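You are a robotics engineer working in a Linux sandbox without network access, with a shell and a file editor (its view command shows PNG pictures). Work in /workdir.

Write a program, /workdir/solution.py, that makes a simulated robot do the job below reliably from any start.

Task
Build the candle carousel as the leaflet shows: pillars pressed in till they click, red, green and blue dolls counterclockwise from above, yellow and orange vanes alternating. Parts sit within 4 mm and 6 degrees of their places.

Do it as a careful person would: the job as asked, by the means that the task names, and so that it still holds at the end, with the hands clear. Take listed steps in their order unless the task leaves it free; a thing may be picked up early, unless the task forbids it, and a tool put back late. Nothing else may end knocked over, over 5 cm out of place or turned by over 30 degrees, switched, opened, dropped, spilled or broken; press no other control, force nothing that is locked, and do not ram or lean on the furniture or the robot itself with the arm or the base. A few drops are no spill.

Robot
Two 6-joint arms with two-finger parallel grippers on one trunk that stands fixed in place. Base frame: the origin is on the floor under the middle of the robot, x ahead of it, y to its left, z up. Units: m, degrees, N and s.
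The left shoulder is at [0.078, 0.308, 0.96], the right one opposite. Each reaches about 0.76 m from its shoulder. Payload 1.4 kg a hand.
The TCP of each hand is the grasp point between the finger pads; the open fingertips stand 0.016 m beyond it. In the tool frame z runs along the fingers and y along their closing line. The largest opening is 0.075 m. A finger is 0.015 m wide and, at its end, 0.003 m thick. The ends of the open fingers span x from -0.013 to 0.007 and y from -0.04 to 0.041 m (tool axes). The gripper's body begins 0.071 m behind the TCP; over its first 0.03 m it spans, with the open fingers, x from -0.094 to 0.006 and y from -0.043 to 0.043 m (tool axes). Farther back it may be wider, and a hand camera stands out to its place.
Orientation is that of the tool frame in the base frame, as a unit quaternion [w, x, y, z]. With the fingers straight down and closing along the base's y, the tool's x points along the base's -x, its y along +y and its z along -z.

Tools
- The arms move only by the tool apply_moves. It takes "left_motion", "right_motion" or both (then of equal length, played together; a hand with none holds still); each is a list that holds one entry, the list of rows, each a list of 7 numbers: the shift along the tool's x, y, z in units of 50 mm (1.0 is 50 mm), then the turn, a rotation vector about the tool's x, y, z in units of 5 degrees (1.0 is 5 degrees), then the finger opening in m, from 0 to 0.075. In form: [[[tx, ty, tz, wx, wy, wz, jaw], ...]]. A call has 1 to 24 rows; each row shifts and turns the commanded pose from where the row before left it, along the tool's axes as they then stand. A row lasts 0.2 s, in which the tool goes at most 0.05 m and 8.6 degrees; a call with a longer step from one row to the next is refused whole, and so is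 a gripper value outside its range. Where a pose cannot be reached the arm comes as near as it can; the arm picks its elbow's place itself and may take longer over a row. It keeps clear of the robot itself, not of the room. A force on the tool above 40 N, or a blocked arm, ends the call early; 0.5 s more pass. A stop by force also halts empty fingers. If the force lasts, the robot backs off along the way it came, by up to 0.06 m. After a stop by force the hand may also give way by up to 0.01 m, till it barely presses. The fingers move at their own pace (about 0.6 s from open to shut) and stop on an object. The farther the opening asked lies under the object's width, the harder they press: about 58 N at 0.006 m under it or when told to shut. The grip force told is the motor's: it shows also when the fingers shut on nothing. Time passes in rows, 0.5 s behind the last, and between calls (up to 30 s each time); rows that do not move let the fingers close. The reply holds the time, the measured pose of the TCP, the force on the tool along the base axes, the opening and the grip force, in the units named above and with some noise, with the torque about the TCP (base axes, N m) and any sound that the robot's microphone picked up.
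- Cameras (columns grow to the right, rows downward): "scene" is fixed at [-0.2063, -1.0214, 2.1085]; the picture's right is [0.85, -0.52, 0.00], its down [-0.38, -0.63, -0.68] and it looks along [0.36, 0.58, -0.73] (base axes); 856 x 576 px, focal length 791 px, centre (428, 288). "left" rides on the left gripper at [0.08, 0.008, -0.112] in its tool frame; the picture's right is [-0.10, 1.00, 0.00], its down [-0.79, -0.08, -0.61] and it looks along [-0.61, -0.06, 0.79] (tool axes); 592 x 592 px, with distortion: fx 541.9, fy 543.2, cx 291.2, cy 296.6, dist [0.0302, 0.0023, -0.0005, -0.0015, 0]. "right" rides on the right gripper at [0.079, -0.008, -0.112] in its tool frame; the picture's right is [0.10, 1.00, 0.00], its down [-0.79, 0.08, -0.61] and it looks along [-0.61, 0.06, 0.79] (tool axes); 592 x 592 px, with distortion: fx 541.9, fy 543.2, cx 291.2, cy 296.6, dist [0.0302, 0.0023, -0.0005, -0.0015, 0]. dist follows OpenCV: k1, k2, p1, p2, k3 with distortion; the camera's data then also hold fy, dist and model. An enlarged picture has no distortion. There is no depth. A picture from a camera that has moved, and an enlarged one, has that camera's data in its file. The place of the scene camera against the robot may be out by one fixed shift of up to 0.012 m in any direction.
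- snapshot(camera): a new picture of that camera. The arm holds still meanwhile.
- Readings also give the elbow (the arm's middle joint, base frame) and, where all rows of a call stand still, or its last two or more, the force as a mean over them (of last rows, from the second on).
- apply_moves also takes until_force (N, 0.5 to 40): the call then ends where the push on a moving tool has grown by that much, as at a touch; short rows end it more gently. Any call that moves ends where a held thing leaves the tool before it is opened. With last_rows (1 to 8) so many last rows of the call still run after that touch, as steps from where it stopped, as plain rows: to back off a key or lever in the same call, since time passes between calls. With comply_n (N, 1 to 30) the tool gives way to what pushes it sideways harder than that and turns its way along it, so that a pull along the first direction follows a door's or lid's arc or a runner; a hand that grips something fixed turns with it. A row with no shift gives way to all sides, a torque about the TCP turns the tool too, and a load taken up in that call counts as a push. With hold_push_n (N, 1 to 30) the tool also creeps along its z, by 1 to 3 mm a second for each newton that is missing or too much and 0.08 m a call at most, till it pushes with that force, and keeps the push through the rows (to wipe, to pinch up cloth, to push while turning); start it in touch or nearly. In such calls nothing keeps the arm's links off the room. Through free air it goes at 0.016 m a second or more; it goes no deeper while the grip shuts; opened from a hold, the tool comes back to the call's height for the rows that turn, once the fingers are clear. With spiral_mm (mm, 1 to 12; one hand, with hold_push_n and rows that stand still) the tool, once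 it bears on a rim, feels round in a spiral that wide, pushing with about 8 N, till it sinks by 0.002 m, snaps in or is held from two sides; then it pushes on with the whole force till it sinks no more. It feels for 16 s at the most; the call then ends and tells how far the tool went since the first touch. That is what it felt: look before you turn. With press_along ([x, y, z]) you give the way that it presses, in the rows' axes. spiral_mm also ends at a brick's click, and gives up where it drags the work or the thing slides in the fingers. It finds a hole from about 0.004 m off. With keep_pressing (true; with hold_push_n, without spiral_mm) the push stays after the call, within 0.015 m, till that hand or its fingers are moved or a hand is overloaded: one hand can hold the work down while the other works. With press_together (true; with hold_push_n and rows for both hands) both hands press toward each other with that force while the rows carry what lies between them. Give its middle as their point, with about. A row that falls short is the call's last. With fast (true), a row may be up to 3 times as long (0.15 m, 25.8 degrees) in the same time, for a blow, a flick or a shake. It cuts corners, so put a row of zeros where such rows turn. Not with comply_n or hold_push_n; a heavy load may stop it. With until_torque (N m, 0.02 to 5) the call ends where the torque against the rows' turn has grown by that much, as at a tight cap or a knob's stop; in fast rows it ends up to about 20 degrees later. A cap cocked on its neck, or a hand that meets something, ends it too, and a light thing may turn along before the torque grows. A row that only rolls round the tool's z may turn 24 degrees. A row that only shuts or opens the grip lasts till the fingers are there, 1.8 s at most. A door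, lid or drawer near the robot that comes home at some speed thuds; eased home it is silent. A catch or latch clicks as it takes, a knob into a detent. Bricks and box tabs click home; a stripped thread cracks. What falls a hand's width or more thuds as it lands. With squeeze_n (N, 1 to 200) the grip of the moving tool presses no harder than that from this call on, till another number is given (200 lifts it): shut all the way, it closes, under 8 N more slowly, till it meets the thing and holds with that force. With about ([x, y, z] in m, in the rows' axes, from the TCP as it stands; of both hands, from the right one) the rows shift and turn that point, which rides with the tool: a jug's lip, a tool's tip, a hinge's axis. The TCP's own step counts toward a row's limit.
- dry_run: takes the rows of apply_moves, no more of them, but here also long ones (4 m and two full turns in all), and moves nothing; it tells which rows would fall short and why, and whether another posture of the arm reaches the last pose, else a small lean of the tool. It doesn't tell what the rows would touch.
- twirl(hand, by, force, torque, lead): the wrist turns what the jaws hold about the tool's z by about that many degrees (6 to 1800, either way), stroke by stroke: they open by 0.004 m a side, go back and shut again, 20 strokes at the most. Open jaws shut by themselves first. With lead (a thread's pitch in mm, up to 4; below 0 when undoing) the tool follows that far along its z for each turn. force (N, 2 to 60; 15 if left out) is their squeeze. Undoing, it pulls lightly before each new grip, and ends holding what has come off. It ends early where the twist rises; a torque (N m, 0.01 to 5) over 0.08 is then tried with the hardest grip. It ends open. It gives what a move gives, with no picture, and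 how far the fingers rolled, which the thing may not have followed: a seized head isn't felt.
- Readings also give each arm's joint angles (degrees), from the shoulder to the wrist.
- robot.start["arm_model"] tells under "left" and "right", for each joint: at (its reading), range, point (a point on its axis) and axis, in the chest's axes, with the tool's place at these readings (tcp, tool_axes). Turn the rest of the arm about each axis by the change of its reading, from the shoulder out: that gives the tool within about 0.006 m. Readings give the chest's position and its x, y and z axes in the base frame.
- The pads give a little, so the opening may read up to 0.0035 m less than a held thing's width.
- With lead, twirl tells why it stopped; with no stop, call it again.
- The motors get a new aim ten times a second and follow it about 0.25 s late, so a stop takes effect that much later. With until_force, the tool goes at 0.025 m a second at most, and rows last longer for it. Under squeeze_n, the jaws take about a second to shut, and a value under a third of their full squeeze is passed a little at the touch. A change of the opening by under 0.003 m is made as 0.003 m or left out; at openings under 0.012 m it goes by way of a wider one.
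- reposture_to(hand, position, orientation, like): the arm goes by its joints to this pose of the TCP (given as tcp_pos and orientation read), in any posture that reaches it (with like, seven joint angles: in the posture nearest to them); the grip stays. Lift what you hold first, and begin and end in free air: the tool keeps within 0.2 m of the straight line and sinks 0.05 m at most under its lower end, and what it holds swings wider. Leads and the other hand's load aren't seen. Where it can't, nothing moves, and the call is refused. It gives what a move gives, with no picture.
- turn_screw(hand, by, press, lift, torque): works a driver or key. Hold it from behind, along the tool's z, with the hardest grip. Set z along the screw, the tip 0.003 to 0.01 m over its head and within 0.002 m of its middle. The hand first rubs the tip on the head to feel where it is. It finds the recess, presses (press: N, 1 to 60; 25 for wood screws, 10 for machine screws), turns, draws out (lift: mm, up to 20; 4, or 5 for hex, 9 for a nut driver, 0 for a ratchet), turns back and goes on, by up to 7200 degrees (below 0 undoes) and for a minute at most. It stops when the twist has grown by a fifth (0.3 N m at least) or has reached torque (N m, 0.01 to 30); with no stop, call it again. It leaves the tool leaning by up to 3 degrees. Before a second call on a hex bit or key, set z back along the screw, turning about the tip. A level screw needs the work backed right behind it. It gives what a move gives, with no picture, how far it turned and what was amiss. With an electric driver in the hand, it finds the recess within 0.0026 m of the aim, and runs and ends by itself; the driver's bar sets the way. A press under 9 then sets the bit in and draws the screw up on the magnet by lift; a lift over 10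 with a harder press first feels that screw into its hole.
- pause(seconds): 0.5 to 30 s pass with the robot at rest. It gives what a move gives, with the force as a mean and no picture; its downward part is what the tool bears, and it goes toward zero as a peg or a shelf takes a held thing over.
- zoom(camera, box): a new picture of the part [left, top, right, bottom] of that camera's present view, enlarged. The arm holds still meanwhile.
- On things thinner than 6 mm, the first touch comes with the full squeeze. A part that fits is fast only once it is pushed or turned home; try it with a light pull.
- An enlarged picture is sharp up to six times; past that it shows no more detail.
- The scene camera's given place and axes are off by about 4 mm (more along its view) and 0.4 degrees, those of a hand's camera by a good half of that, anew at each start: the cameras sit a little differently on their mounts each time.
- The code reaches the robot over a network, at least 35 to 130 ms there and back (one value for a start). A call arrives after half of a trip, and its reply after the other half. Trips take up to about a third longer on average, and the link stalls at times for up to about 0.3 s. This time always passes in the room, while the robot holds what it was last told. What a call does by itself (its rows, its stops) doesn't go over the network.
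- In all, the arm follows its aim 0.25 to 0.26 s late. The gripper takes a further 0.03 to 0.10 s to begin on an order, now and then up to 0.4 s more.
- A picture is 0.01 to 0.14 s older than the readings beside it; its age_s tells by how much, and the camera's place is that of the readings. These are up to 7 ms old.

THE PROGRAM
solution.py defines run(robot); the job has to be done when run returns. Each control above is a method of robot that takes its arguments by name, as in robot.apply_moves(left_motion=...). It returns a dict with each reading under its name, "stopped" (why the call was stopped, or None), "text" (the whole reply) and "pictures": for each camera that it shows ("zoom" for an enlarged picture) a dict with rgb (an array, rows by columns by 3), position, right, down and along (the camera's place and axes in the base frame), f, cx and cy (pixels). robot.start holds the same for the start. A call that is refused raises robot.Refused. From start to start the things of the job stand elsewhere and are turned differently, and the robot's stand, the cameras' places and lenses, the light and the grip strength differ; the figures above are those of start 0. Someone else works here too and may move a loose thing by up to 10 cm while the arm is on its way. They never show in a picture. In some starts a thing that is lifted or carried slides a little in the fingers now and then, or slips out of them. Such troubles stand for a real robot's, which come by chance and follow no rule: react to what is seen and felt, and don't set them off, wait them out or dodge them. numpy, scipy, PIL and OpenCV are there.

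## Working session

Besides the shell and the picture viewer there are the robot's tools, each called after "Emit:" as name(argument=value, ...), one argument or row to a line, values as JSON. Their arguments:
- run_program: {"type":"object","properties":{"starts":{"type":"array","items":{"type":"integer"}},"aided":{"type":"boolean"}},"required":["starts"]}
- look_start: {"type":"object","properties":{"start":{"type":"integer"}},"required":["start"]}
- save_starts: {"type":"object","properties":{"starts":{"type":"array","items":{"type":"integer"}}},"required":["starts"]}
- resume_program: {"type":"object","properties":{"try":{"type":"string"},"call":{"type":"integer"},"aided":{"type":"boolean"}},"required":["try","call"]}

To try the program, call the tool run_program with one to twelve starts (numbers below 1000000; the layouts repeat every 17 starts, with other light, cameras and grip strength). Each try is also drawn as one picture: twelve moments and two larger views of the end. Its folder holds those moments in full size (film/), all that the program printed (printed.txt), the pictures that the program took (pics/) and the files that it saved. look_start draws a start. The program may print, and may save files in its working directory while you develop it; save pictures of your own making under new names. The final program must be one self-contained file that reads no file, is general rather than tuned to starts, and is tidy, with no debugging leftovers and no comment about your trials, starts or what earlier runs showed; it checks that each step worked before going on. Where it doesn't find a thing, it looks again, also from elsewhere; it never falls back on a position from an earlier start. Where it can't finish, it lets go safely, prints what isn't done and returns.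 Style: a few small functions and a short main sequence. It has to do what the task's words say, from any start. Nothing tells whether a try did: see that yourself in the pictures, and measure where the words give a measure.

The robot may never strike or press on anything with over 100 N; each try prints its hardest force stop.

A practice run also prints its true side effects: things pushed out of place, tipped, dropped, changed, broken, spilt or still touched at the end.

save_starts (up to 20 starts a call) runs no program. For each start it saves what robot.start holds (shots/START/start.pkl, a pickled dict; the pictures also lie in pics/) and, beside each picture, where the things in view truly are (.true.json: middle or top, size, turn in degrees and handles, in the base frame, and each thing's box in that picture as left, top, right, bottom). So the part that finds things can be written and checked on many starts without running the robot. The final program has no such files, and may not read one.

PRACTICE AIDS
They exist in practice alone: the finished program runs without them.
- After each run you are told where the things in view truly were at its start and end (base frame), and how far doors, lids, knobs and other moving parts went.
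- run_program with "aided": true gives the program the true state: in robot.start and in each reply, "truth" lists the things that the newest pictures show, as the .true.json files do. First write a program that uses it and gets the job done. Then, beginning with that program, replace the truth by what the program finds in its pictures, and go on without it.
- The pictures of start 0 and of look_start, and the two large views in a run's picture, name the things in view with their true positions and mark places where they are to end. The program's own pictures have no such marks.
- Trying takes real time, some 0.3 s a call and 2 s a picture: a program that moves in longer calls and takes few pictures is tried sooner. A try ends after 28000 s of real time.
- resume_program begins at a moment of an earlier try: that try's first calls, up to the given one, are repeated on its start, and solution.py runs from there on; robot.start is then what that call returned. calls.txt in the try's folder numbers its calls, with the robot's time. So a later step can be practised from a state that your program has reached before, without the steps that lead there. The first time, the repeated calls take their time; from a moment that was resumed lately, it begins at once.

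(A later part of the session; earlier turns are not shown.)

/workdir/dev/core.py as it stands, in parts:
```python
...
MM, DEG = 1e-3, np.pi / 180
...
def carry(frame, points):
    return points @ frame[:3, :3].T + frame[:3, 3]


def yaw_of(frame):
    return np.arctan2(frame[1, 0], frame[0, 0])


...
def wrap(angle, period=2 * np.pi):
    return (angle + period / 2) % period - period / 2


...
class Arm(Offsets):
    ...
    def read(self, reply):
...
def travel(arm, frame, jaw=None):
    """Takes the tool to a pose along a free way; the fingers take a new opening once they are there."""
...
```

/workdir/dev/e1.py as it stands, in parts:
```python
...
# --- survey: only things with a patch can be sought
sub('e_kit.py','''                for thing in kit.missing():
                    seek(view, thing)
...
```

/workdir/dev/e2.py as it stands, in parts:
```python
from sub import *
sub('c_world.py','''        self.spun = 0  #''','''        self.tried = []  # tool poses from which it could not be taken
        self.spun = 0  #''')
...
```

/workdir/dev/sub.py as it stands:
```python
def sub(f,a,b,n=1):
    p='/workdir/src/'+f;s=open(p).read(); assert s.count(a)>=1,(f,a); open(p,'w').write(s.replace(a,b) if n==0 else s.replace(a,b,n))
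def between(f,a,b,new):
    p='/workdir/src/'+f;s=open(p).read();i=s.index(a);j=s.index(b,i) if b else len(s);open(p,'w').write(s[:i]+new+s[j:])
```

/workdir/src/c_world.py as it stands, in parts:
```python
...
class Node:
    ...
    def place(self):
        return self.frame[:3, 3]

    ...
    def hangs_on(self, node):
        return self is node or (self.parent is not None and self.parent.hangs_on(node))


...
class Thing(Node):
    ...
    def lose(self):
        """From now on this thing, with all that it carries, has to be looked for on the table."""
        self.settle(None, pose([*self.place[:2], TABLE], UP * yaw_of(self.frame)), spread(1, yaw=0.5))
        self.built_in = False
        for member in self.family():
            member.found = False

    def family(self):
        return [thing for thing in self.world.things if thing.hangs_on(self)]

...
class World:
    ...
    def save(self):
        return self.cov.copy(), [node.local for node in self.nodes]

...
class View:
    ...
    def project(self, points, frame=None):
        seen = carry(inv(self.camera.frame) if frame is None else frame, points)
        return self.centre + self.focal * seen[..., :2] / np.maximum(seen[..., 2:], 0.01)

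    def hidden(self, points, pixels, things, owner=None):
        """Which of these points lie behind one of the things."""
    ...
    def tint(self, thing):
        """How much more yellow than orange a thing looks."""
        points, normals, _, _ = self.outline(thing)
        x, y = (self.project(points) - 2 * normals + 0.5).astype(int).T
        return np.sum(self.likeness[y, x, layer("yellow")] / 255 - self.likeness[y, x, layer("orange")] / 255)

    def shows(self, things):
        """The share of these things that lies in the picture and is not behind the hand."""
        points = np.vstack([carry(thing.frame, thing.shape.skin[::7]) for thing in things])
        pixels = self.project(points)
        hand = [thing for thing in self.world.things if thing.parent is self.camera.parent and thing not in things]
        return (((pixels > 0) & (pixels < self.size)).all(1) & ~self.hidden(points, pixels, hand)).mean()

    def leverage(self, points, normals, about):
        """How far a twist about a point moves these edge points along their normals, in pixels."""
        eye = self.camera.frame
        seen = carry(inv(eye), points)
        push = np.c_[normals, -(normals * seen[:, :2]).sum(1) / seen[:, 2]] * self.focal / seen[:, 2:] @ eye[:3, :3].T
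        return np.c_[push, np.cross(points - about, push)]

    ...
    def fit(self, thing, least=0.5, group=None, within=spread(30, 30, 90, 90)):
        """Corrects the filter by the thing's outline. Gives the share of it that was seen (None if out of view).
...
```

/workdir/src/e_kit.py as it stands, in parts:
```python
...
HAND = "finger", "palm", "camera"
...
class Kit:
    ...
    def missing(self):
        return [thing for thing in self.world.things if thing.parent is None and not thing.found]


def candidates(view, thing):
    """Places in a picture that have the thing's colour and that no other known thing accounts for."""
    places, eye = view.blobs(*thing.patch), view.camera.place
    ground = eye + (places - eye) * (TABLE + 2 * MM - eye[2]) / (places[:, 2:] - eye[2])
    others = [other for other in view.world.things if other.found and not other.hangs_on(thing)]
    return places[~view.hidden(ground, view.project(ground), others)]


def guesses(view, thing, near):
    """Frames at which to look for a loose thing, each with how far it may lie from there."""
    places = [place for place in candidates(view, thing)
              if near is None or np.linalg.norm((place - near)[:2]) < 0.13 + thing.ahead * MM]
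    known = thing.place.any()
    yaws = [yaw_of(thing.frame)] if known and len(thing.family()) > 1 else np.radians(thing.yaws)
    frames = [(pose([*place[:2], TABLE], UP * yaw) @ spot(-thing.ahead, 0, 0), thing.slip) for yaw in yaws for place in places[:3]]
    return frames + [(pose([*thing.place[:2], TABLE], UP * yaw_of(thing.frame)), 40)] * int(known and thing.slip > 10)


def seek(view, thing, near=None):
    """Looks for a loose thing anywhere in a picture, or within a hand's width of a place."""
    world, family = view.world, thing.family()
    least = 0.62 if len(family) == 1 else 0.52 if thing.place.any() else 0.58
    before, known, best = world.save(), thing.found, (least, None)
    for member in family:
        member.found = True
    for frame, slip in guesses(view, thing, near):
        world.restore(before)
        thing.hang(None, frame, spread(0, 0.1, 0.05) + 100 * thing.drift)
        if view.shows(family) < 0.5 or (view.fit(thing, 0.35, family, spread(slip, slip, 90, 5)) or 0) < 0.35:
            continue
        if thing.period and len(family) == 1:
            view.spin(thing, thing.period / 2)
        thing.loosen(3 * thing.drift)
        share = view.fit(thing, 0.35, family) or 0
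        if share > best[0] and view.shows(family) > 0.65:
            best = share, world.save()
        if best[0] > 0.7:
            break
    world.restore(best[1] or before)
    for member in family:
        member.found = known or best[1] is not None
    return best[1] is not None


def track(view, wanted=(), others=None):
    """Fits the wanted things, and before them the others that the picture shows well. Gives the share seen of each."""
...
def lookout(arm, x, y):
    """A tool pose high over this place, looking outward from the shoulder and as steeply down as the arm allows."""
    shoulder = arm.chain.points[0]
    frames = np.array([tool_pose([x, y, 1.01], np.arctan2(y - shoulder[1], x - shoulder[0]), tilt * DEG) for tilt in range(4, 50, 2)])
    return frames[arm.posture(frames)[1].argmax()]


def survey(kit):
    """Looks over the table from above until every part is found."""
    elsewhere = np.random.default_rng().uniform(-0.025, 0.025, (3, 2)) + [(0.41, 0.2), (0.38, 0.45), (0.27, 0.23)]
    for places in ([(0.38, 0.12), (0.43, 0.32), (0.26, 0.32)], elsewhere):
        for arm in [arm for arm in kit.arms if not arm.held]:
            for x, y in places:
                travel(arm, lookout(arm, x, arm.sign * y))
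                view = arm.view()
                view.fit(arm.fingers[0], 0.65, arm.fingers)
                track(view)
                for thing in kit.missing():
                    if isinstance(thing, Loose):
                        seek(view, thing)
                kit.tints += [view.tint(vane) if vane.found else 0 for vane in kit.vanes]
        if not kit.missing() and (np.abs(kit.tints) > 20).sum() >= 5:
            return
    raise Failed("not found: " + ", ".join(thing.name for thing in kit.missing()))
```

View /tmp/v/a.png

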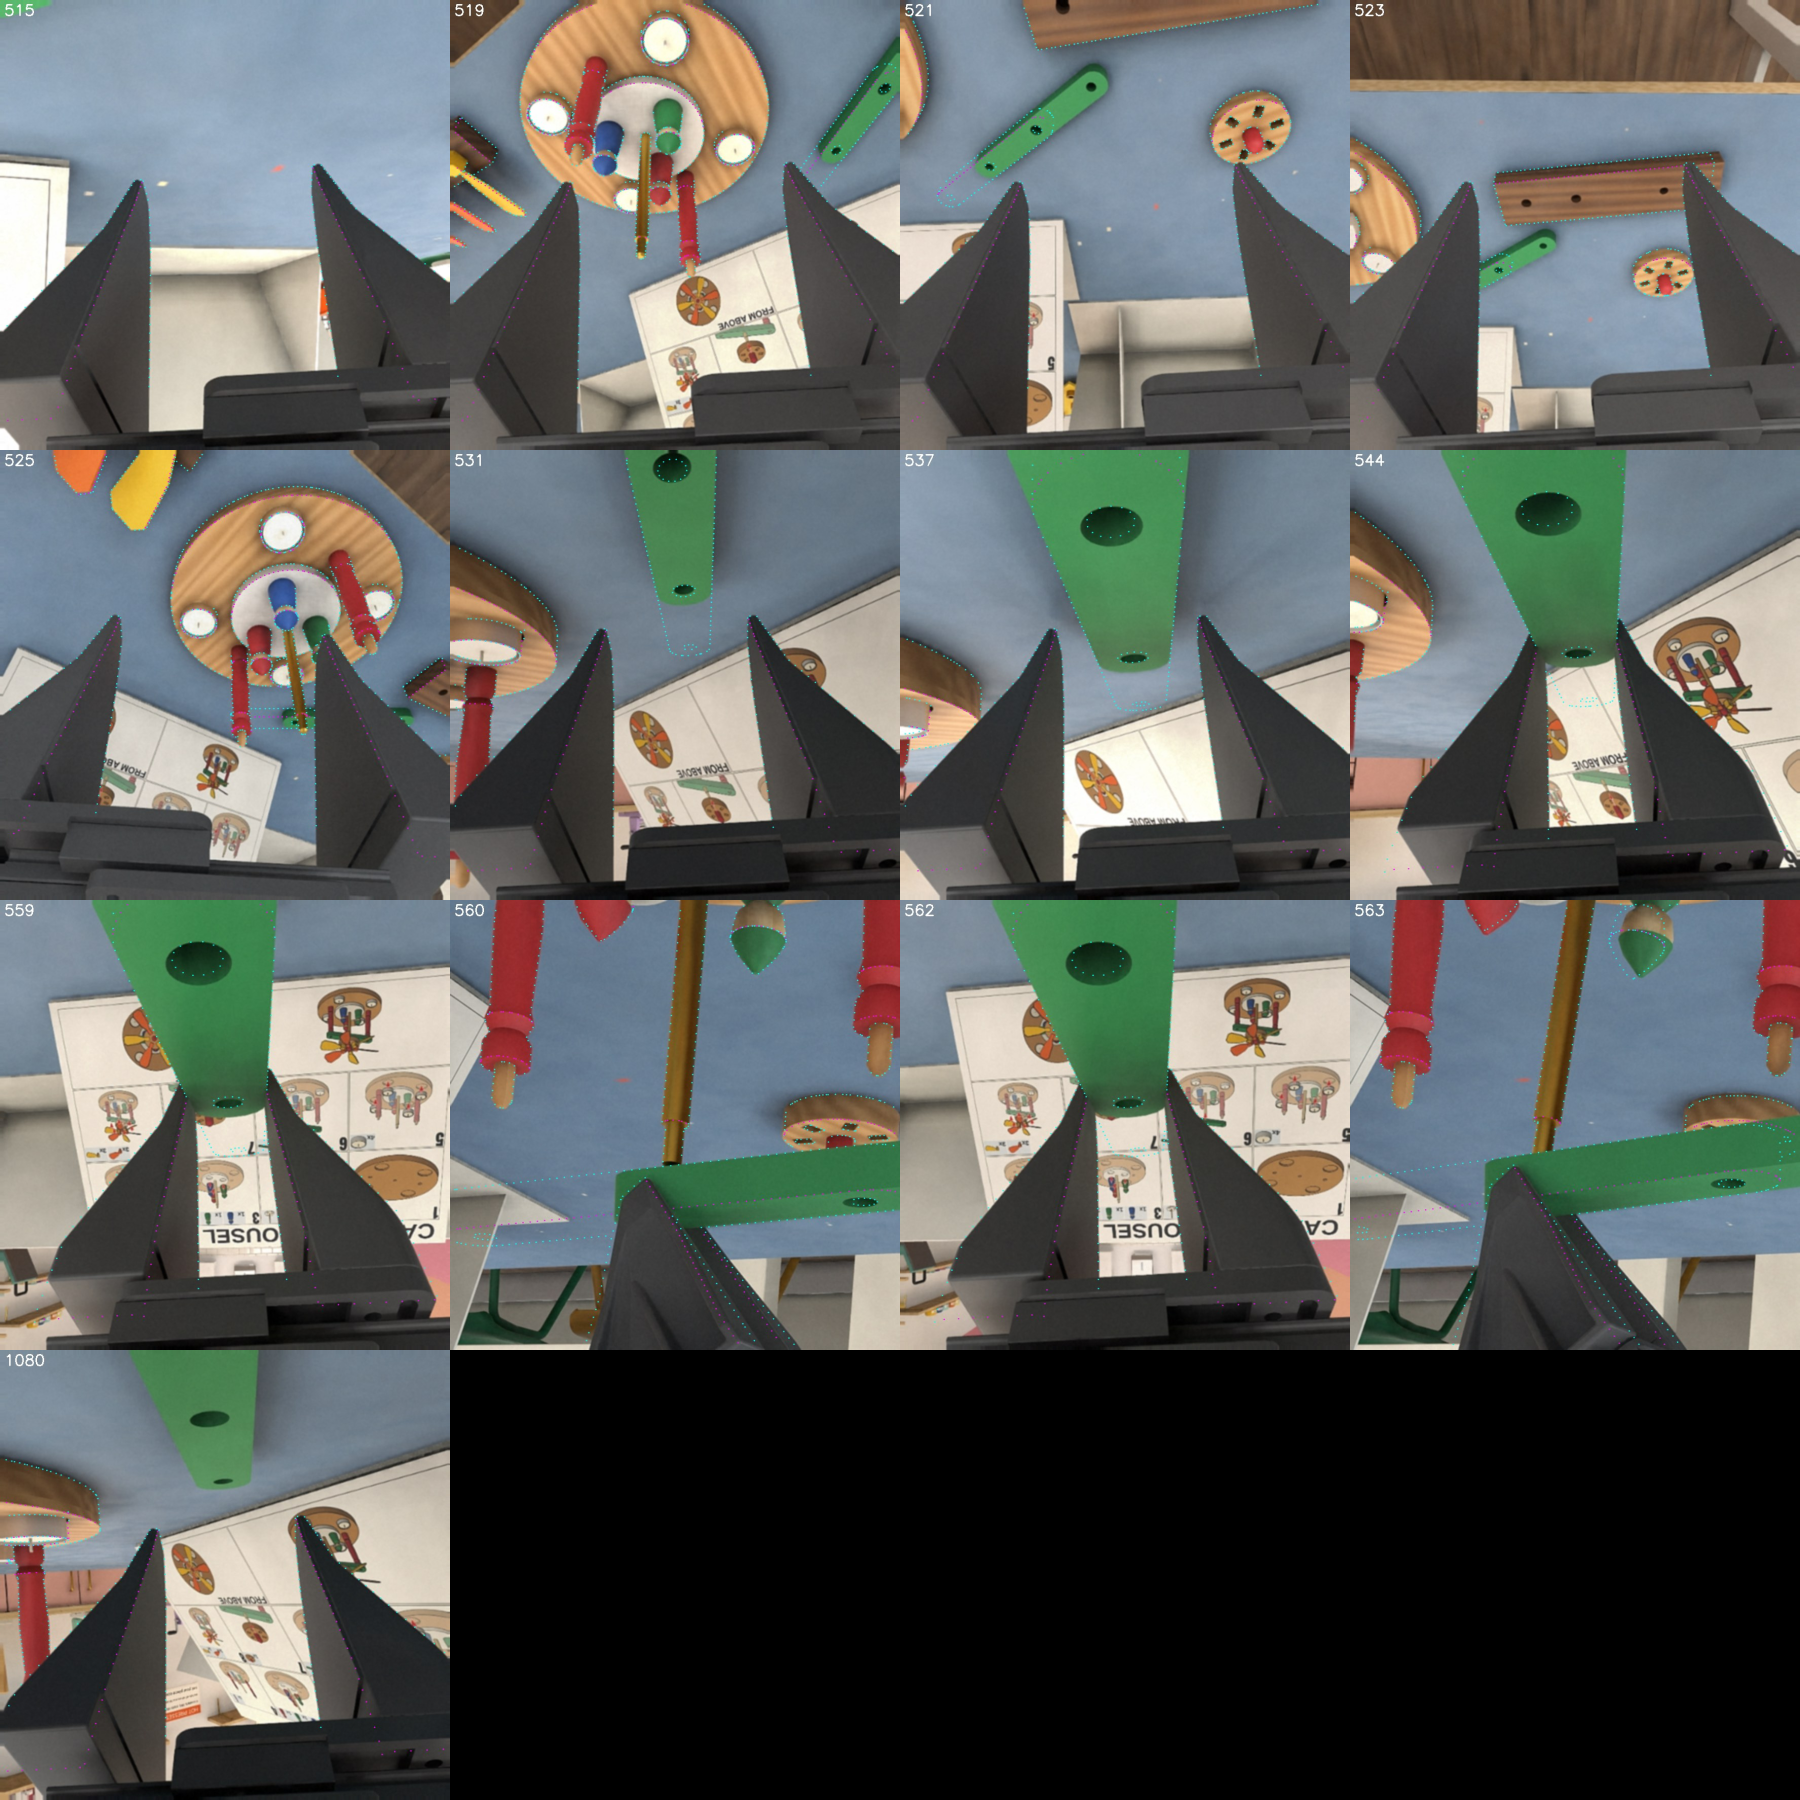

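```bash
cd /workdir/dev; for x in "345 805 816" "346 617 627" "346 781 791"; do set -- $x; awk -v a=$2 -v b=$3 '$1>=a && $1<=b' ../runs/027_start$1/log.txt | cut -c1-230; echo; done; awk '$1>=662 && $1<=700' ../runs/027_start350/log.txt | cut -c1-200
```

```text
 805 1210.8         J [-28   8  13  31 -33 -32] [ 0 -1  1  1  1  0] None
 806 1213.1         J [-24 -10  -1  43 -17 -10] [ 1  1 -1 -1  1  1] None
 807 1213.1      miss [ 0.5  0.3 -0.9] [-0.4 -0.  -0.4] z 0.5
 807 1213.1  grab right yellow vane
 807 1213.1     fits rack:0.79 yellow:0.61
 808 1215.2      gap 12.2
 810 1222.8        J [-10  32  28  25  64  10] [ 0 -1 -1  1 -1  0] 0
 811 1224.7        J [ 9 43 45 13 14  7] [ 0 -1 -1  1  0  0] 0
 812 1224.7  put_back right
 812 1224.7     fits rack:0.18 yellow:0.74 rack:0.13 rack:0.22 rack:0.42
 813 1228.6         J [-10 -25  10 128  27  -6] [ 0  1  1 -1  0  0] 2
 813 1228.6   let_go right
 815 1233.0          J [ 23  -5 -17  24   9  -2] [-1 -1  1  1 -1 -1] None
 815 1233.0  FAILED the rack came along with the yellow vane
 815 1233.0 TROUBLE Failed the rack came along with the yellow vane
 815 1233.0 recover
 815 1233.0  travel right
 816 1236.3         J [-15 -31  -8   0 -23   2] [ 1 -1 -1  1 -1 -1] None

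 617  991.3         J [-15 -28 -29  61 -29 -11] [-1  1 -1 -1 -1  0] None
 618  991.3      miss [-1.   0.4 -0.9] [-0.3 -0.   0.3] z 1.3
 618  991.3  grab right yellow vane
 618  991.3     fits rack:0.74 base:0.85 orange:0.70 pillar:0.54 tealig:0.82 yellow:0.78
 619  993.6      gap 12.2
 621 1001.1        J [ -9 121   7  88  22   1] [ 0 -1  0  1 -1  0] 0
 622 1003.3        J [-4 95 30 43  4 -1] [ 0 -1 -1  1  0  0] 0
 623 1003.3  put_back right
 623 1003.3     fits base:0.86 orange:0.11 rack:0.18 pillar:0.55 tealig:0.70 yellow:0.82 rack:0.17 rack:0.23 rack:0.26
 624 1007.1         J [ -3 -15 -12 119 -15   1] [ 0  1  1 -1  0  0] 2
 624 1007.1   let_go right
 626 1011.5          J [ -2  71  -9 -18  12  20] [ 1 -1  1  1  1  1] None
 626 1011.5  FAILED the rack came along with the yellow vane
 626 1011.5 TROUBLE Failed the rack came along with the yellow vane
 626 1011.5 recover
 626 1011.5  travel right
 627 1015.3         J [  5 -49   9  21  16  -2] [-1 -1 -1  1 -1 -1] None

 781 1223.3         J [ -2 -22   6  10   5  17] [ 1  1 -1 -1  0  0] None
 782 1223.3      miss [-0.4  0.3 -0.3] [-0.2 -0.4 -0.3] z 0.5
 782 1223.3  grab right yellow vane
 782 1223.3     fits rack:0.80 yellow:0.69
 783 1225.5      gap 12.2
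 785 1233.1        J [-13  60  15  57  45  -1] [ 0 -1 -1  1 -1  0] 0
 786 1235.3        J [18 60 34 34 36  6] [ 0 -1 -1  1  0  0] 0
 787 1235.3  put_back right
 787 1235.3     fits rack:0.22 orange:0.25 yellow:0.76 rack:0.22 rack:0.26 rack:0.38
 788 1239.1         J [-12 -54  32 125 -39   0] [ 0  1  1 -1  0  0] 2
 788 1239.1   let_go right
 790 1243.4          J [24 10 -3 -1 16 28] [-1 -1  1  1 -1 -1] None
 790 1243.4  FAILED the rack came along with the yellow vane
 790 1243.4 TROUBLE Failed the rack came along with the yellow vane
 790 1243.4 recover
 790 1243.4  travel right
 791 1246.8         J [-30 -75  53  30 -17 -13] [ 1 -1 -1  1 -1 -1] None

 662 1044.0     sits [-0.8  0.2  0.6] [-0.2  0.  -0.5]
 662 1044.0   fits pillar:0.83 turnta:0.83 bridge:0.85
 663 1046.1 CHECKPOINT 13 real 2257 cpu 210 pics 333
 663 1046.1   plan (np.int64(0), np.int64(0), np.int64(3), np.int64(7)) 12.310251977980624
 663 1046.1 pick left hub
 663 1046.1  reach left hub
 663 1046.1   travel left
 664 1052.6          J [ 35 -33   5  19  17  -1] [-1  1  1 -1 -1 -1] None
 665 1052.6     fits hub:0.87
 666 1055.7         J [ 27   0 -19 -28  23  -2] [-1  1 -1  0  0  0] None
 667 1055.7      miss [ -2.6  -2.9 -25.8] [-0.1 -0.4  0.1] z 22.4
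 667 1055.7     fits hub:0.88
 668 1058.1         J [ 14 -15 -16  12  -9  -5] [-1  1 -1  0  0  0] None
 669 1058.1      miss [ -2.1  -1.6 -13.4] [ 0.1 -0.2  0.2] z 12.1
 669 1058.1     fits hub:0.86
 670 1060.6         J [  7 -15  11 -38   8   7] [ 0  1 -1  0  0  0] None
 671 1060.6      miss [-2.2 -0.9 -0.5] [ 0.  -0.4  0. ] z 1.8
 671 1060.6     fits hub:0.83
 672 1063.2         J [ 10  47 -22  81   3   1] [ 0 -1  1  0  0  0] None
 673 1065.3         J [  9 -12 -35 -43   7   3] [ 0  1 -1 -1  0  0] None
 674 1065.3      miss [-6.5 -0.8 -1.6] [ 0. -1.  0.] z 5.1
 674 1065.3     fits hub:0.85
 675 1067.9         J [ 11  43 -30  79  14  -2] [ 0 -1  1  0  0  0] None
 676 1070.1         J [  1 -11 -20 -44  -1  -1] [ 0  1 -1  0  0  0] None
 677 1070.1      miss [-5.2 -0.5 -1.5] [ 0.1 -0.8  0. ] z 4.2
 677 1070.1     fits hub:0.85
 678 1072.6         J [ 11  36 -20  89  16  -5] [ 0 -1  1  0  0  0] None
 679 1074.8         J [ -4 -37  22 -30  -1  -3] [ 0  1 -1 -1  0  0] None
 680 1074.8      miss [-3.4 -0.1 -2.3] [ 0.  -0.5  0. ] z 3.9
 680 1074.8     fits hub:0.84
 681 1077.4         J [  9  37 -30  92   9  -3] [ 0 -1  1  0  0  0] None
 682 1079.5         J [ 10  -9 -35 -32   2  -1] [ 0  1 -1 -1  0  0] None
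 683 1079.5      miss [-5.8 -0.1 -1.5] [ 0.  -0.8  0. ] z 4.6
 683 1079.5   FAILED the fingers do not get round the hub
 683 1079.5  FAILED the fingers do not get round the hub
 683 1079.5 TROUBLE Failed the fingers do not get round the hub
 683 1079.5 recover
 683 1079.5  travel left
 683 1079.5     fits hub:0.85
 684 1085.4         J [  -4 -103   75   24    9    1] [ 1 -1  1  1 -1 -1] None
 685 1087.0   plan (np.int64(0), np.int64(0), np.int64(0), np.int64(8)) 10.673600479628538
 685 1087.0 pick left hub
 685 1087.0  reach left hub
 685 1087.0   travel left
 686 1091.6          J [ 14  16 -23 129 -21  26] [-1  1 -1 -1  0  1] None
 687 1091.6     fits hub:0.89
 688 1094.5         J [-18  19 -58  72   9  28] [ 1  1 -1 -1  1  1] None
 689 1094.5      miss [  2.6   4.3 -28.5] [-0.2  0.4 -0.8] z 20.2
 689 1094.5     fits hub:0.87
 690 1097.1         J [-10  -5  24 -55   9  10] [ 1  1 -1 -1  0  0] None
 691 1097.1      miss [  0.1   1.9 -12.3] [-0.3 -0.2 -0.1] z 9.3
 691 1097.1     fits hub:0.85
 692 1099.8         J [ -3 -24  41 -28  22  29] [ 1  1 -1  1  0  0] None
 693 1099.8      miss [-0.1  0.2 -1.1] [-0.2 -0.  -0.2] z 0.9
 693 1099.8  grab left hub
 693 1099.8     fits hub:0.83
 694 1102.5      gap 16.8
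 695 1104.9        J [  0 121 -11  31   1   0] [ 0 -1 -1  1  0  0] 0
 696 1107.3        J [ -3 177 -55  99   3  -2] [ 0 -1 -1  1  0  0] 0
 697 1107.3 put_in left hub
 697 1107.3  travel left
 697 1107.3     fits hub:0.82
 699 1115.0         J [ -7  49  51  -2  -5 -28] [ 0 -1  1 -1  0  1] None
 699 1115.0  line_up left hub
 700 1115.0     fits turnta:- hub:0.80
```

```bash
cd /workdir/dev; cat > /tmp/m.py <<'E'
import cv2,numpy as np,glob
fs=[('345',807),('345',812),('346',618),('346',623),('346',782),('346',787)]
ims=[cv2.resize(cv2.imread('/workdir/runs/027_start%s/ov/%04d.jpg'%f),(560,560),interpolation=cv2.INTER_AREA) for f in fs]
cv2.imwrite('/tmp/v/a.png',np.vstack([np.hstack(ims[0::2]),np.hstack(ims[1::2])]))
E
cp /tmp/m.py m1.py; python3 m1.py; python3 brief.py 027_start345 | tail -9;  python3 brief.py 027_start346 | tail -9
```

```text
 ck13@621 96s: l bridge gap 25.2 h6 [-0.6 -0.2 28.] h1 [-0.9 0.3 20.4] [0.1 0.4 0.4] sits [-0. 0.2 0.4] [-0.2 -0.1 0.]
 ck14@663 59s: l hub gap 17.0 h5 [0.9 0.3 5.4] [0.4 -0. -0.5] sits [-0.2 0.1 -0.4] [-0.1 0. 0.]
 ck15@729 90s: r yellow vane gap 12.2 h12 [0.3 0.2 7.8] [-0. 0.3 1.] sits [0.5 -0. 0.6] [-0.1 2.6 0.1]
 ck16@795 92s: r orange vane gap 11.9 h11 [1.1 -0. 4.9] [0.3 0.3 0.9] sits [1.1 0.1 0.5] [-0.2 2.6 -0.]
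 ck17@895 149s: r yellow vane gap 12.2 @815 TROUBLE Failed the rack came along with the yellow vane r yellow vane gap 12.2 h14 [0.4 0.3 6.1] [0.2 0.3 0.7] sits [0.7 -0. 0.6] [0. 2.7 0.2]
 ck18@947 75s: r orange vane gap 11.9 h8 [0.3 0.4 4.2] [0.1 0.5 0.8] sits [0.8 -0. 0.6] [-0.1 2.6 0.3]
 ck19@1007 85s: r yellow vane gap 12.2 h11 [0.5 0.3 6.8] [0.1 0.3 0.8] sits [0.6 0.1 0.6] [-0.2 2.3 0.1]
 ck20@1116 131s: r orange vane gap 12.2 h6 [-1.8 0.9 15.4] h7 [-0.3 0.4 14.7] h10 [-0.9 0.7 14.8] h2 [0.2 0.2 9.5] [0. 0.4 0.7] sits [1.1 0.2 0.7] [-2.3 2.7 0.4]
 ck21@1119 7s: 
 ck13@574 60s: l bridge gap 25.1 h3 [-0.8 1. 18.7] [0.5 0.2 -0.2] sits [-0.3 -0.1 0.1] [-0.1 0. 0.3]
 ck14@608 51s: l hub gap 17.0 h3 [-0.2 -0.6 3.1] [-0.3 0.4 -0.4] sits [-0.2 0.3 -0.5] [0. 0.1 -0.]
 ck15@713 151s: r yellow vane gap 12.2 @626 TROUBLE Failed the rack came along with the yellow vane r yellow vane gap 12.2 h19 [0.5 0.1 6.5] [0.2 0.1 1.] sits [0.4 -0.1 0.8] [-0.1 2.6 0.1]
 ck16@773 84s: r orange vane gap 12.2 h11 [0.6 0.2 4.9] [0.4 0.1 0.9] sits [0.6 0.2 0.6] [-0.1 3. 0.3]
 ck17@855 131s: r yellow vane gap 12.2 @790 TROUBLE Failed the rack came along with the yellow vane r yellow vane gap 12.2 h10 [0.3 0. 5.9] [0.2 0.2 0.9] sits [0.6 0.1 0.7] [0.1 2.7 0.2]
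 ck18@934 109s: r orange vane gap 11.9 h15 [0.7 0.3 5.3] [0.2 0.1 0.9] sits [0.7 -0.3 0.7] [-0.1 2.6 0.4]
 ck19@995 87s: r yellow vane gap 12.2 h11 [0.3 0.4 13.1] [0.1 -0.1 0.8] sits [0.8 0. 0.6] [-0.2 2.7 0.2]
 ck20@1068 100s: r orange vane gap 12.2 h16 [0.9 -0.2 6.9] [0.4 0.1 0.4] sits [1.1 -0.1 0.4] [-0.1 2.8 0.4]
 ck21@1071 7s: 
```

View /tmp/v/a.png

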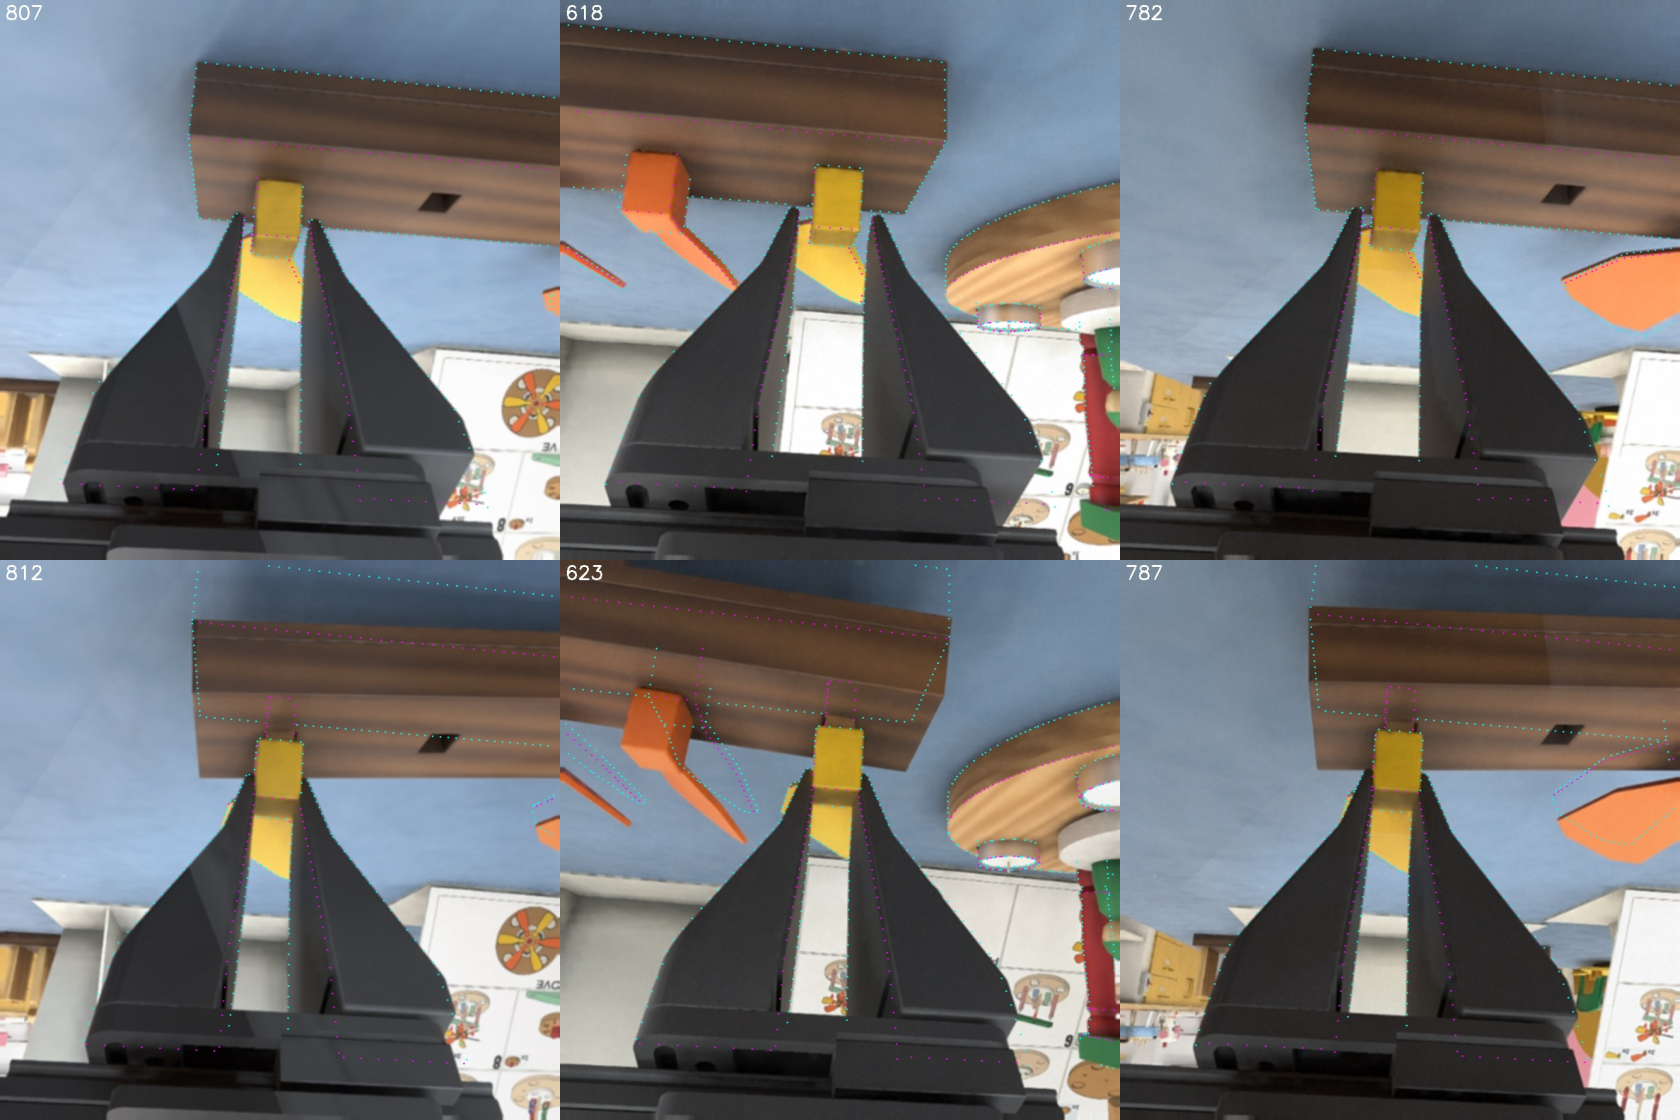

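```bash
cd /workdir/dev; cp -r ../src src_027; cat surv.py; cat rp.py; cat sub.py; cat build.py; cat dry.py | head -80
```

```text
"""surv.py prefixes : replay the first surveys, errors against the truth"""
from rp import *
def truth(seed):
    T={}
    for c in('scene','left','right'):
        t=json.load(open('/workdir/shots/%d/pics/000_%s.true.json'%(seed%17,c)));t=t['things'] if isinstance(t,dict) else t
        for x in t: T[(x['name'],tuple(x['centre']))]=x
    return list(T.values())
def one(run):
    seed=int(run.split('start')[1]);it=replay(run);kit=next(it);n=0;notes=[]
    for v in it:
        arm=v.arm
        v.fit(arm.fingers[0],0.65,arm.fingers);sh=track(v)
        notes+=['%d:%s%.2f'%(v.n,t.name[:4],s) for t,s in sh.items() if s<.5 and t.name in('base','holder','rack','bridge','hub')]
        for t in kit.missing():
            if isinstance(t,Loose): seek(v,t)
        kit.tints+=[v.tint(x) if x.found else 0 for x in kit.vanes]
        n+=1
        if n==12 or n==6 and not kit.missing() and (np.abs(kit.tints)>20).sum()>=5 or v.n>30: break
    T=truth(seed);E=[]
    for t in kit.world.things:
        if t.found and isinstance(t,Loose) and t.name not in('holder','rack'):
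            C=[x for x in T if t.name.replace(' doll',' c') in x['name']]
            if C: E.append(min(np.linalg.norm((x['centre']-t.place)[:2]) for x in C)*1e3)
    sd=np.sqrt(np.diag(kit.world.cov))
    return '%-13s n%d err %s miss %s %s  L%s R%s sd0 %.2f'%(run,n,np.round(E).astype(int).tolist(),[t.name for t in kit.missing()],notes,(kit.left.bias.local/DEG).round(1).tolist(),(kit.right.bias.local/DEG).round(1).tolist(),sd[kit.left.bias.terms][0]/DEG),np.median(E)
if __name__=='__main__':
    import multiprocessing as mp
    runs=[os.path.basename(d) for p in sys.argv[1:] for d in sorted(glob.glob('/workdir/runs/'+p+'*')) if os.path.exists(d+'/ck_01.pkl') or 'start243' in d]
    R=mp.Pool(2).map(one,runs,1)
    for r in R: print(r[0])
    print('mean of medians %.1f'%np.mean([r[1] for r in R]))
from harness import *
import harness
from view import grid
harness.log=core.log=lambda *a,**k:None
def D(run): return glob.glob('/workdir/runs/'+run)[0]
@functools.cache
def recs(run):
    o=[]
    with open(D(run)+'/rec.pkl','rb') as f:
        while True:
            try: o.append(pickle.load(f))
            except EOFError: return o
def pic(run,n):
    N=[r[0] for r in recs(run) if r[1] in('snapshot','zoom')];f=sorted(glob.glob(D(run)+'/pics/*.png'),key=lambda f:int(f.split('/')[-1].split('_')[0]))[N.index(n)-len(N)][:-4];p=json.load(open(f+'.json'));p['rgb']=cv2.imread(f+'.png')[...,::-1];return p,[r[2]['camera'] for r in recs(run) if r[0]==n][0]
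def start(run): return pickle.load(open(D(run)+'/start.pkl','rb'))
def state(run,n):
    k=undump(D(run)+'/st/%04d.pkl'%n);p,h=pic(run,n);return k,View(p,getattr(k,h).camera)
def replay(run):
    class R: start=globals()['start'](run)
    kit=Kit(R);yield kit
    for n,name,k,r in recs(run):
        if name=='apply_moves': (kit.left if 'left_motion' in k else kit.right).read(r)
        elif name=='snapshot':
            a=getattr(kit,k['camera']);p,_=pic(run,n);a.moved_to(a.chain.inverse(a.camera_pose(p)@inv(a.mount),a.q)[0]);v=View(p,a.camera);v.fits=[];v.n=n;v.arm=a;yield v
def alltruth(run):
    T={}
    for n,name,k,r in recs(run):
        for t in r.get('truth',[]): T[(t['name'],tuple(t['centre']))]=t
    return list(T.values())
def errs(kit,T):
    o=[]
    for t in kit.world.things:
        if t.found and t.name not in('finger','palm','camera','holder','rack'):
            nm=t.name.replace(' doll',' c');C=[x for x in T if nm in x['name']]
            p=t.place if nm!='vane' else carry(t.frame,np.array([.0395,0,0]))
            if C:
                x=min(C,key=lambda x:np.linalg.norm((x['centre']-p)[:2]));e=(p-x['centre'])[:2]*1e3
                o.append('%s %.0f,%.0f'%(t.name[:4],*e)+('/%.0f'%wrap(yaw_of(t.frame)/DEG-x['yaw'],{'hub':60}.get(nm,180)) if nm in('base','hub','bridge') else ''))
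    return ' '.join(o)
def sub(f,a,b,n=1):
    p='/workdir/src/'+f;s=open(p).read(); assert s.count(a)>=1,(f,a); open(p,'w').write(s.replace(a,b) if n==0 else s.replace(a,b,n))
def between(f,a,b,new):
    p='/workdir/src/'+f;s=open(p).read();i=s.index(a);j=s.index(b,i) if b else len(s);open(p,'w').write(s[:i]+new+s[j:])
import glob
open('/workdir/dev/core.py','w').write(''.join(open(f).read() for f in sorted(glob.glob('/workdir/src/[a-z]_*.py'))).rstrip()+'\n')
"""kinematic dry run of the whole build: dry.py seeds..."""
from rp import *
import core as c
def truth(k,s,rng,move):
    T={(t['name'],tuple(t['centre'])):t for f in glob.glob(f'../shots/{s}/pics/*.true.json') for t in json.load(open(f))['things']};T=list(T.values())
    g=lambda n:[t for t in T if n in t['name']]
    def far(p):
        o=[]
        for t in T:
            l=carry(inv(spot(t['centre'][0]*1e3,t['centre'][1]*1e3,0,t['yaw'])),np.r_[p,0])[:2]
            if 'turntable' in t['name']: o.append(np.linalg.norm(np.maximum(np.abs(l-[.065,0])-[.115,.03],0)))
            o.append(np.linalg.norm(l)-t['size'][0]/2 if abs(t['size'][0]-t['size'][1])<.003 else np.linalg.norm(np.maximum(np.abs(l)-np.array(t['size'][:2])/2,0)))
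        return min(o)
    for n,cnt,lo,hi,r in(('red carousel doll',1,(.45,.19),(.6,.3),.04),('blue carousel doll',1,(.45,.19),(.6,.3),.04),('tea light',4,(.51,-.3),(.66,-.11),.045),('rotor hub',1,(.55,.36),(.66,.49),.06)):
        while len(g(n))<cnt:
            p=rng.uniform(lo,hi);r*=.999
            if far(p)>r: T.append(dict(name=n,centre=[*p,.75],size=[.03,.03,.03],yaw=0))
    off=rng.normal(0,4,2)
    P=lambda t:spot(t['centre'][0]*1e3+off[0],t['centre'][1]*1e3+off[1],740,t['yaw'])
    for t,n in [(k.base,'base'),(k.bridge,'bridge'),(k.hub,'hub'),(k.holder,'turntable')]+[(d,d.name.split()[0]+' carousel doll') for d in k.dolls]: t.local=P(g(n)[0])
    assert len(g('tea'))==4 and len(g('vane'))==6,(len(g('tea')),len(g('vane')))
    for l,t in zip(k.lights,g('tea')): l.local=P(t)
    V=sorted(g('vane'),key=lambda t:-t['centre'][1]);R=np.array([(P(t)@spot(-39.5,0,0))[:3,3] for t in V]);d=R[0]-R[-1]
    k.rack.local=pose(R.mean(0),UP*(np.arctan2(d[1],d[0])-np.pi/2))
    k.tints=np.array([100. if 'yellow' in t['name'] else -100. for t in V])
    for t in k.world.things: t.found=True
LOG=[]
def follow(s,postures,force=None):
    s.q=s.aim=np.array(postures[-1])-s.bias.local-s.local;s.rows+=len(postures)+4;return True
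def set_jaw(s,o,**k):
    s.jaw=s.gap=o
    for f,side in zip(s.fingers,(-1,1)): f.local=pose([0,side*o/2,0])
def grab(a,part,grip): set_jaw(a,grip.width)
Arm.follow=follow;Arm.set_jaw=set_jaw;Arm.rows=0;c.grab=grab;c.look=lambda *a,**k:None;c.press_home=lambda *a:None;c.refit=lambda *a:True
_ease_in=c.ease_in
def ease_in(arm,part,seat,aside):
    c.line_up(arm,part,seat,aside);arm.glide(seat.facing(part.frame)@inv(part.local));return True
c.ease_in=ease_in
_drag=c.drag
def drag(arm,thing,way,force=0):
    _drag(arm,thing,way,force);LOG.append('drag')
    thing.correct(np.r_[RNG.normal(0,.004,2)*(thing.parent is None),0,0,0,RNG.normal(0,3*DEG)*(not arm.held)])
c.drag=drag
_leave=c.leave
def leave(arm,part,seat):
    _leave(arm,part,seat)
    if part.shape in(HUB,TURNTABLE): part.correct(np.r_[np.zeros(5),RNG.uniform(-1,1)])
c.leave=leave
_cg=c.choose_grasp
def lg(*a,**k):
    if a[0]=='  plan': LOG.append('%s%.0f'%('-' if a[1] is None else 'LR'[a[1][0]],a[2])+('' if a[1] is None else 't%d'%a[1][3]))
c.log=lg
def one(seed):
    global RNG
    s=seed%17;RNG=np.random.default_rng(seed);LOG.clear()
    class R: start=pickle.load(open(f'../shots/{s}/start.pkl','rb'))
    k=Kit(R)
    for a in k.arms: a.bias.local=RNG.multivariate_normal(np.zeros(6),k.world.cov[a.bias.terms,a.bias.terms])*.8
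    c.survey=lambda k:truth(k,s,RNG,0)
    L=[x[1:] for x in c.STEPS]
    t=time.time()
    for x in L:
        LOG.append('|'+x[0].__name__.split('_')[-1][:2])
        try: x[0](k,*x[1:])
        except Failed as e: LOG.append('FAILED %s'%e);pickle.dump(0,open('/dev/null','wb'));one.k=k;break
    print(seed,' '.join(LOG),'%.0fs'%(time.time()-t),flush=True);return k
if __name__=='__main__':
    for seed in sys.argv[1:]: one(int(seed))
```

```bash
cd /workdir/dev; cat > ed1.py <<'E'
from sub import *
between('c_world.py','    def shows(self, things):','    def leverage','''    def shows(self, things):
        """The mean share of these things that lies in the picture and is not behind the hand."""
        hand, shares = [thing for thing in self.world.things if thing.parent is self.camera.parent and thing not in things], []
        for points in (carry(thing.frame, thing.shape.skin[::7]) for thing in things):
            pixels = self.project(points)
            shares.append((((pixels > 0) & (pixels < self.size)).all(1) & ~self.hidden(points, pixels, hand)).mean())
        return np.mean(shares)

''')
sub('e_kit.py',"if other.found and not other.hangs_on(thing)]","if other.found and other.name not in HAND and not other.hangs_on(thing)]")
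sub('e_kit.py',"if known and len(thing.family()) > 1 else","if thing.period and len(thing.family()) > 1 else")
sub('e_kit.py','''        if share > best[0] and view.shows(family) > 0.65:
            best = share, world.save()
        if best[0] > 0.7:
            break
''','''        if share > best[0]:
            best = share, world.save() if view.shows(family) > 0.65 else None
        if best[0] > 0.8:
            break
''')
sub('e_kit.py','''within a hand's width of a place."""''','''within a hand's width of a place. It counts as found only
    if the picture shows most of it where it fits best."""''')
between('e_kit.py','def survey(kit):','        if not kit.missing() and','''def scan(kit, view):
    """Gives up the loose things that a picture should show and does not, and looks in it for all that are missing."""
    track(view)
    loose = [thing for thing in kit.world.things if thing.parent is None and isinstance(thing, Loose)]
    for thing in loose:
        if thing.found and view.shows(thing.family()) > 0.7 and (view.fit(thing, np.inf, thing.family()) or 1) < 0.5:
            log('NOTE given up', thing.name)
            thing.lose()
        if not thing.found:
            seek(view, thing)
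    kit.tints += [view.tint(vane) if vane.found else 0 for vane in kit.vanes]


def survey(kit):
    """Looks over the table from above until every part is found."""
    elsewhere = np.random.default_rng().uniform(-0.025, 0.025, (3, 2)) + [(0.41, 0.2), (0.38, 0.45), (0.27, 0.23)]
    for places in ([(0.38, 0.12), (0.43, 0.32), (0.26, 0.32)], elsewhere):
        for arm in [arm for arm in kit.arms if not arm.held]:
            for x, y in places:
                travel(arm, lookout(arm, x, arm.sign * y))
                view = arm.view()
                view.fit(arm.fingers[0], 0.65, arm.fingers)
                scan(kit, view)
''')
E
PYTHONPATH=.:$PYTHONPATH python3 ed1.py; python3 build.py
python3 - <<'E'
s=open('/workdir/dev/surv.py').read()
i=s.index("        v.fit(arm.fingers[0]");j=s.index("        n+=1")
s=s[:i]+'''        v.fit(arm.fingers[0],0.65,arm.fingers)
        core.log=lambda *a,**k:notes.append('%d:%s'%(v.n,a[1:]))
        scan(kit,v)
        for t in (kit.base,kit.holder,kit.rack,kit.bridge):
            if t.found and v.shows(t.family())>.7: notes.append('%s%.2f'%(t.name[:2],v.fit(t,9,t.family()) or 9))
'''+s[j:]
s=s.replace("'%-13s n%d err %s miss %s %s  L%s R%s sd0 %.2f'","'%-13s n%d err %s miss %s %s hy %.0f %.0fs'").replace("notes,(kit.left.bias.local/DEG).round(1).tolist(),(kit.right.bias.local/DEG).round(1).tolist(),sd[kit.left.bias.terms][0]/DEG)","' '.join(notes),wrap(yaw_of(kit.holder.frame)/DEG-([x['yaw'] for x in T if 'turntable' in x['name']]+[0])[0],360),time.process_time()-t0)").replace("seed=int(","t0=time.process_time();seed=int(")
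open('/workdir/dev/surv.py','w').write(s)
E
time python3 surv.py 024 025 027
```

```text
024_start203  n6 err [4, 7, 7, 5, 5, 6, 4, 5, 141, 4] miss [] ba0.82 br0.92 ho0.75 ba0.82 ra0.70 hy 0 10s
024_start206  n6 err [6, 7, 5, 3, 5, 7, 8, 7, 10] miss [] ba0.83 br0.94 ho0.72 ba0.87 ra0.62 hy -1 10s
024_start216  n6 err [9, 11, 13, 8, 10, 10, 10, 12, 9] miss [] ba0.83 br0.94 ho0.71 ba0.83 ra0.67 hy -1 10s
024_start218  n12 err [7, 7, 5, 6, 5, 6, 9, 10, 95] miss ['tea light'] ba0.83 br0.94 ho0.73 ba0.83 ra0.67 ho0.80 br0.89 hy -0 12s
025_start235  n6 err [6, 6, 4, 5, 4, 5, 8, 8, 9, 94] miss [] ba0.86 br0.95 ho0.76 ba0.80 ra0.68 hy -1 9s
025_start238  n6 err [4, 3, 3, 3, 4, 3, 2, 3] miss [] ba0.82 br0.93 ho0.73 ba0.86 ra0.69 hy -0 9s
025_start243  n6 err [10, 11, 8, 10, 10, 11, 13, 17, 15] miss [] ba0.81 br0.93 ho0.68 ba0.78 ra0.69 hy -1 10s
025_start246  n6 err [3, 4, 6, 2, 3, 3, 4, 3, 111, 4] miss [] ba0.83 br0.94 ho0.73 ba0.85 ra0.68 hy 0 10s
027_start344  n6 err [14, 17, 17, 14, 17, 16, 11, 10, 9, 162] miss [] ba0.85 br0.94 ho0.79 br0.95 ba0.85 ra0.68 hy -1 10s
027_start345  n6 err [10, 11, 8, 10, 10, 12, 10, 15, 13] miss [] ba0.84 br0.94 ho0.74 br0.93 ba0.82 ra0.67 hy -1 11s
027_start346  n6 err [2, 2, 2, 3, 2, 2, 3, 2, 3, 101] miss [] ba0.81 br0.93 ho0.74 br0.89 ba0.84 ra0.69 hy -1 10s
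027_start347  n6 err [10, 10, 10, 9, 9, 10, 9, 9, 104, 9] miss [] ba0.82 br0.94 ho0.73 br0.93 ba0.85 ra0.67 hy -1 10s
027_start348  n6 err [2, 3, 3, 2, 2, 2, 2, 3, 2, 112] miss [] ba0.83 br0.95 ho0.73 br0.94 ba0.83 ra0.70 hy 1 8s
027_start350  n6 err [12, 16, 17, 13, 14, 14, 11, 87, 11, 10] miss [] 6:('red doll',) br0.92 ho0.74 br0.93 ba0.84 ra0.67 hy 0 10s
027_start351  n6 err [4, 6, 8, 6, 5, 8, 6, 9, 9] miss [] ba0.85 br0.94 ho0.75 br0.93 ba0.83 ra0.69 hy -1 11s
027_start353  n6 err [4, 6, 7, 5, 6, 5, 5, 4, 4, 212] miss [] ba0.83 br0.94 ho0.74 br0.93 ba0.86 ra0.70 hy 0 9s
mean of medians 7.3
real	1m32.379s
user	2m39.161s
sys	0m0.701s
```

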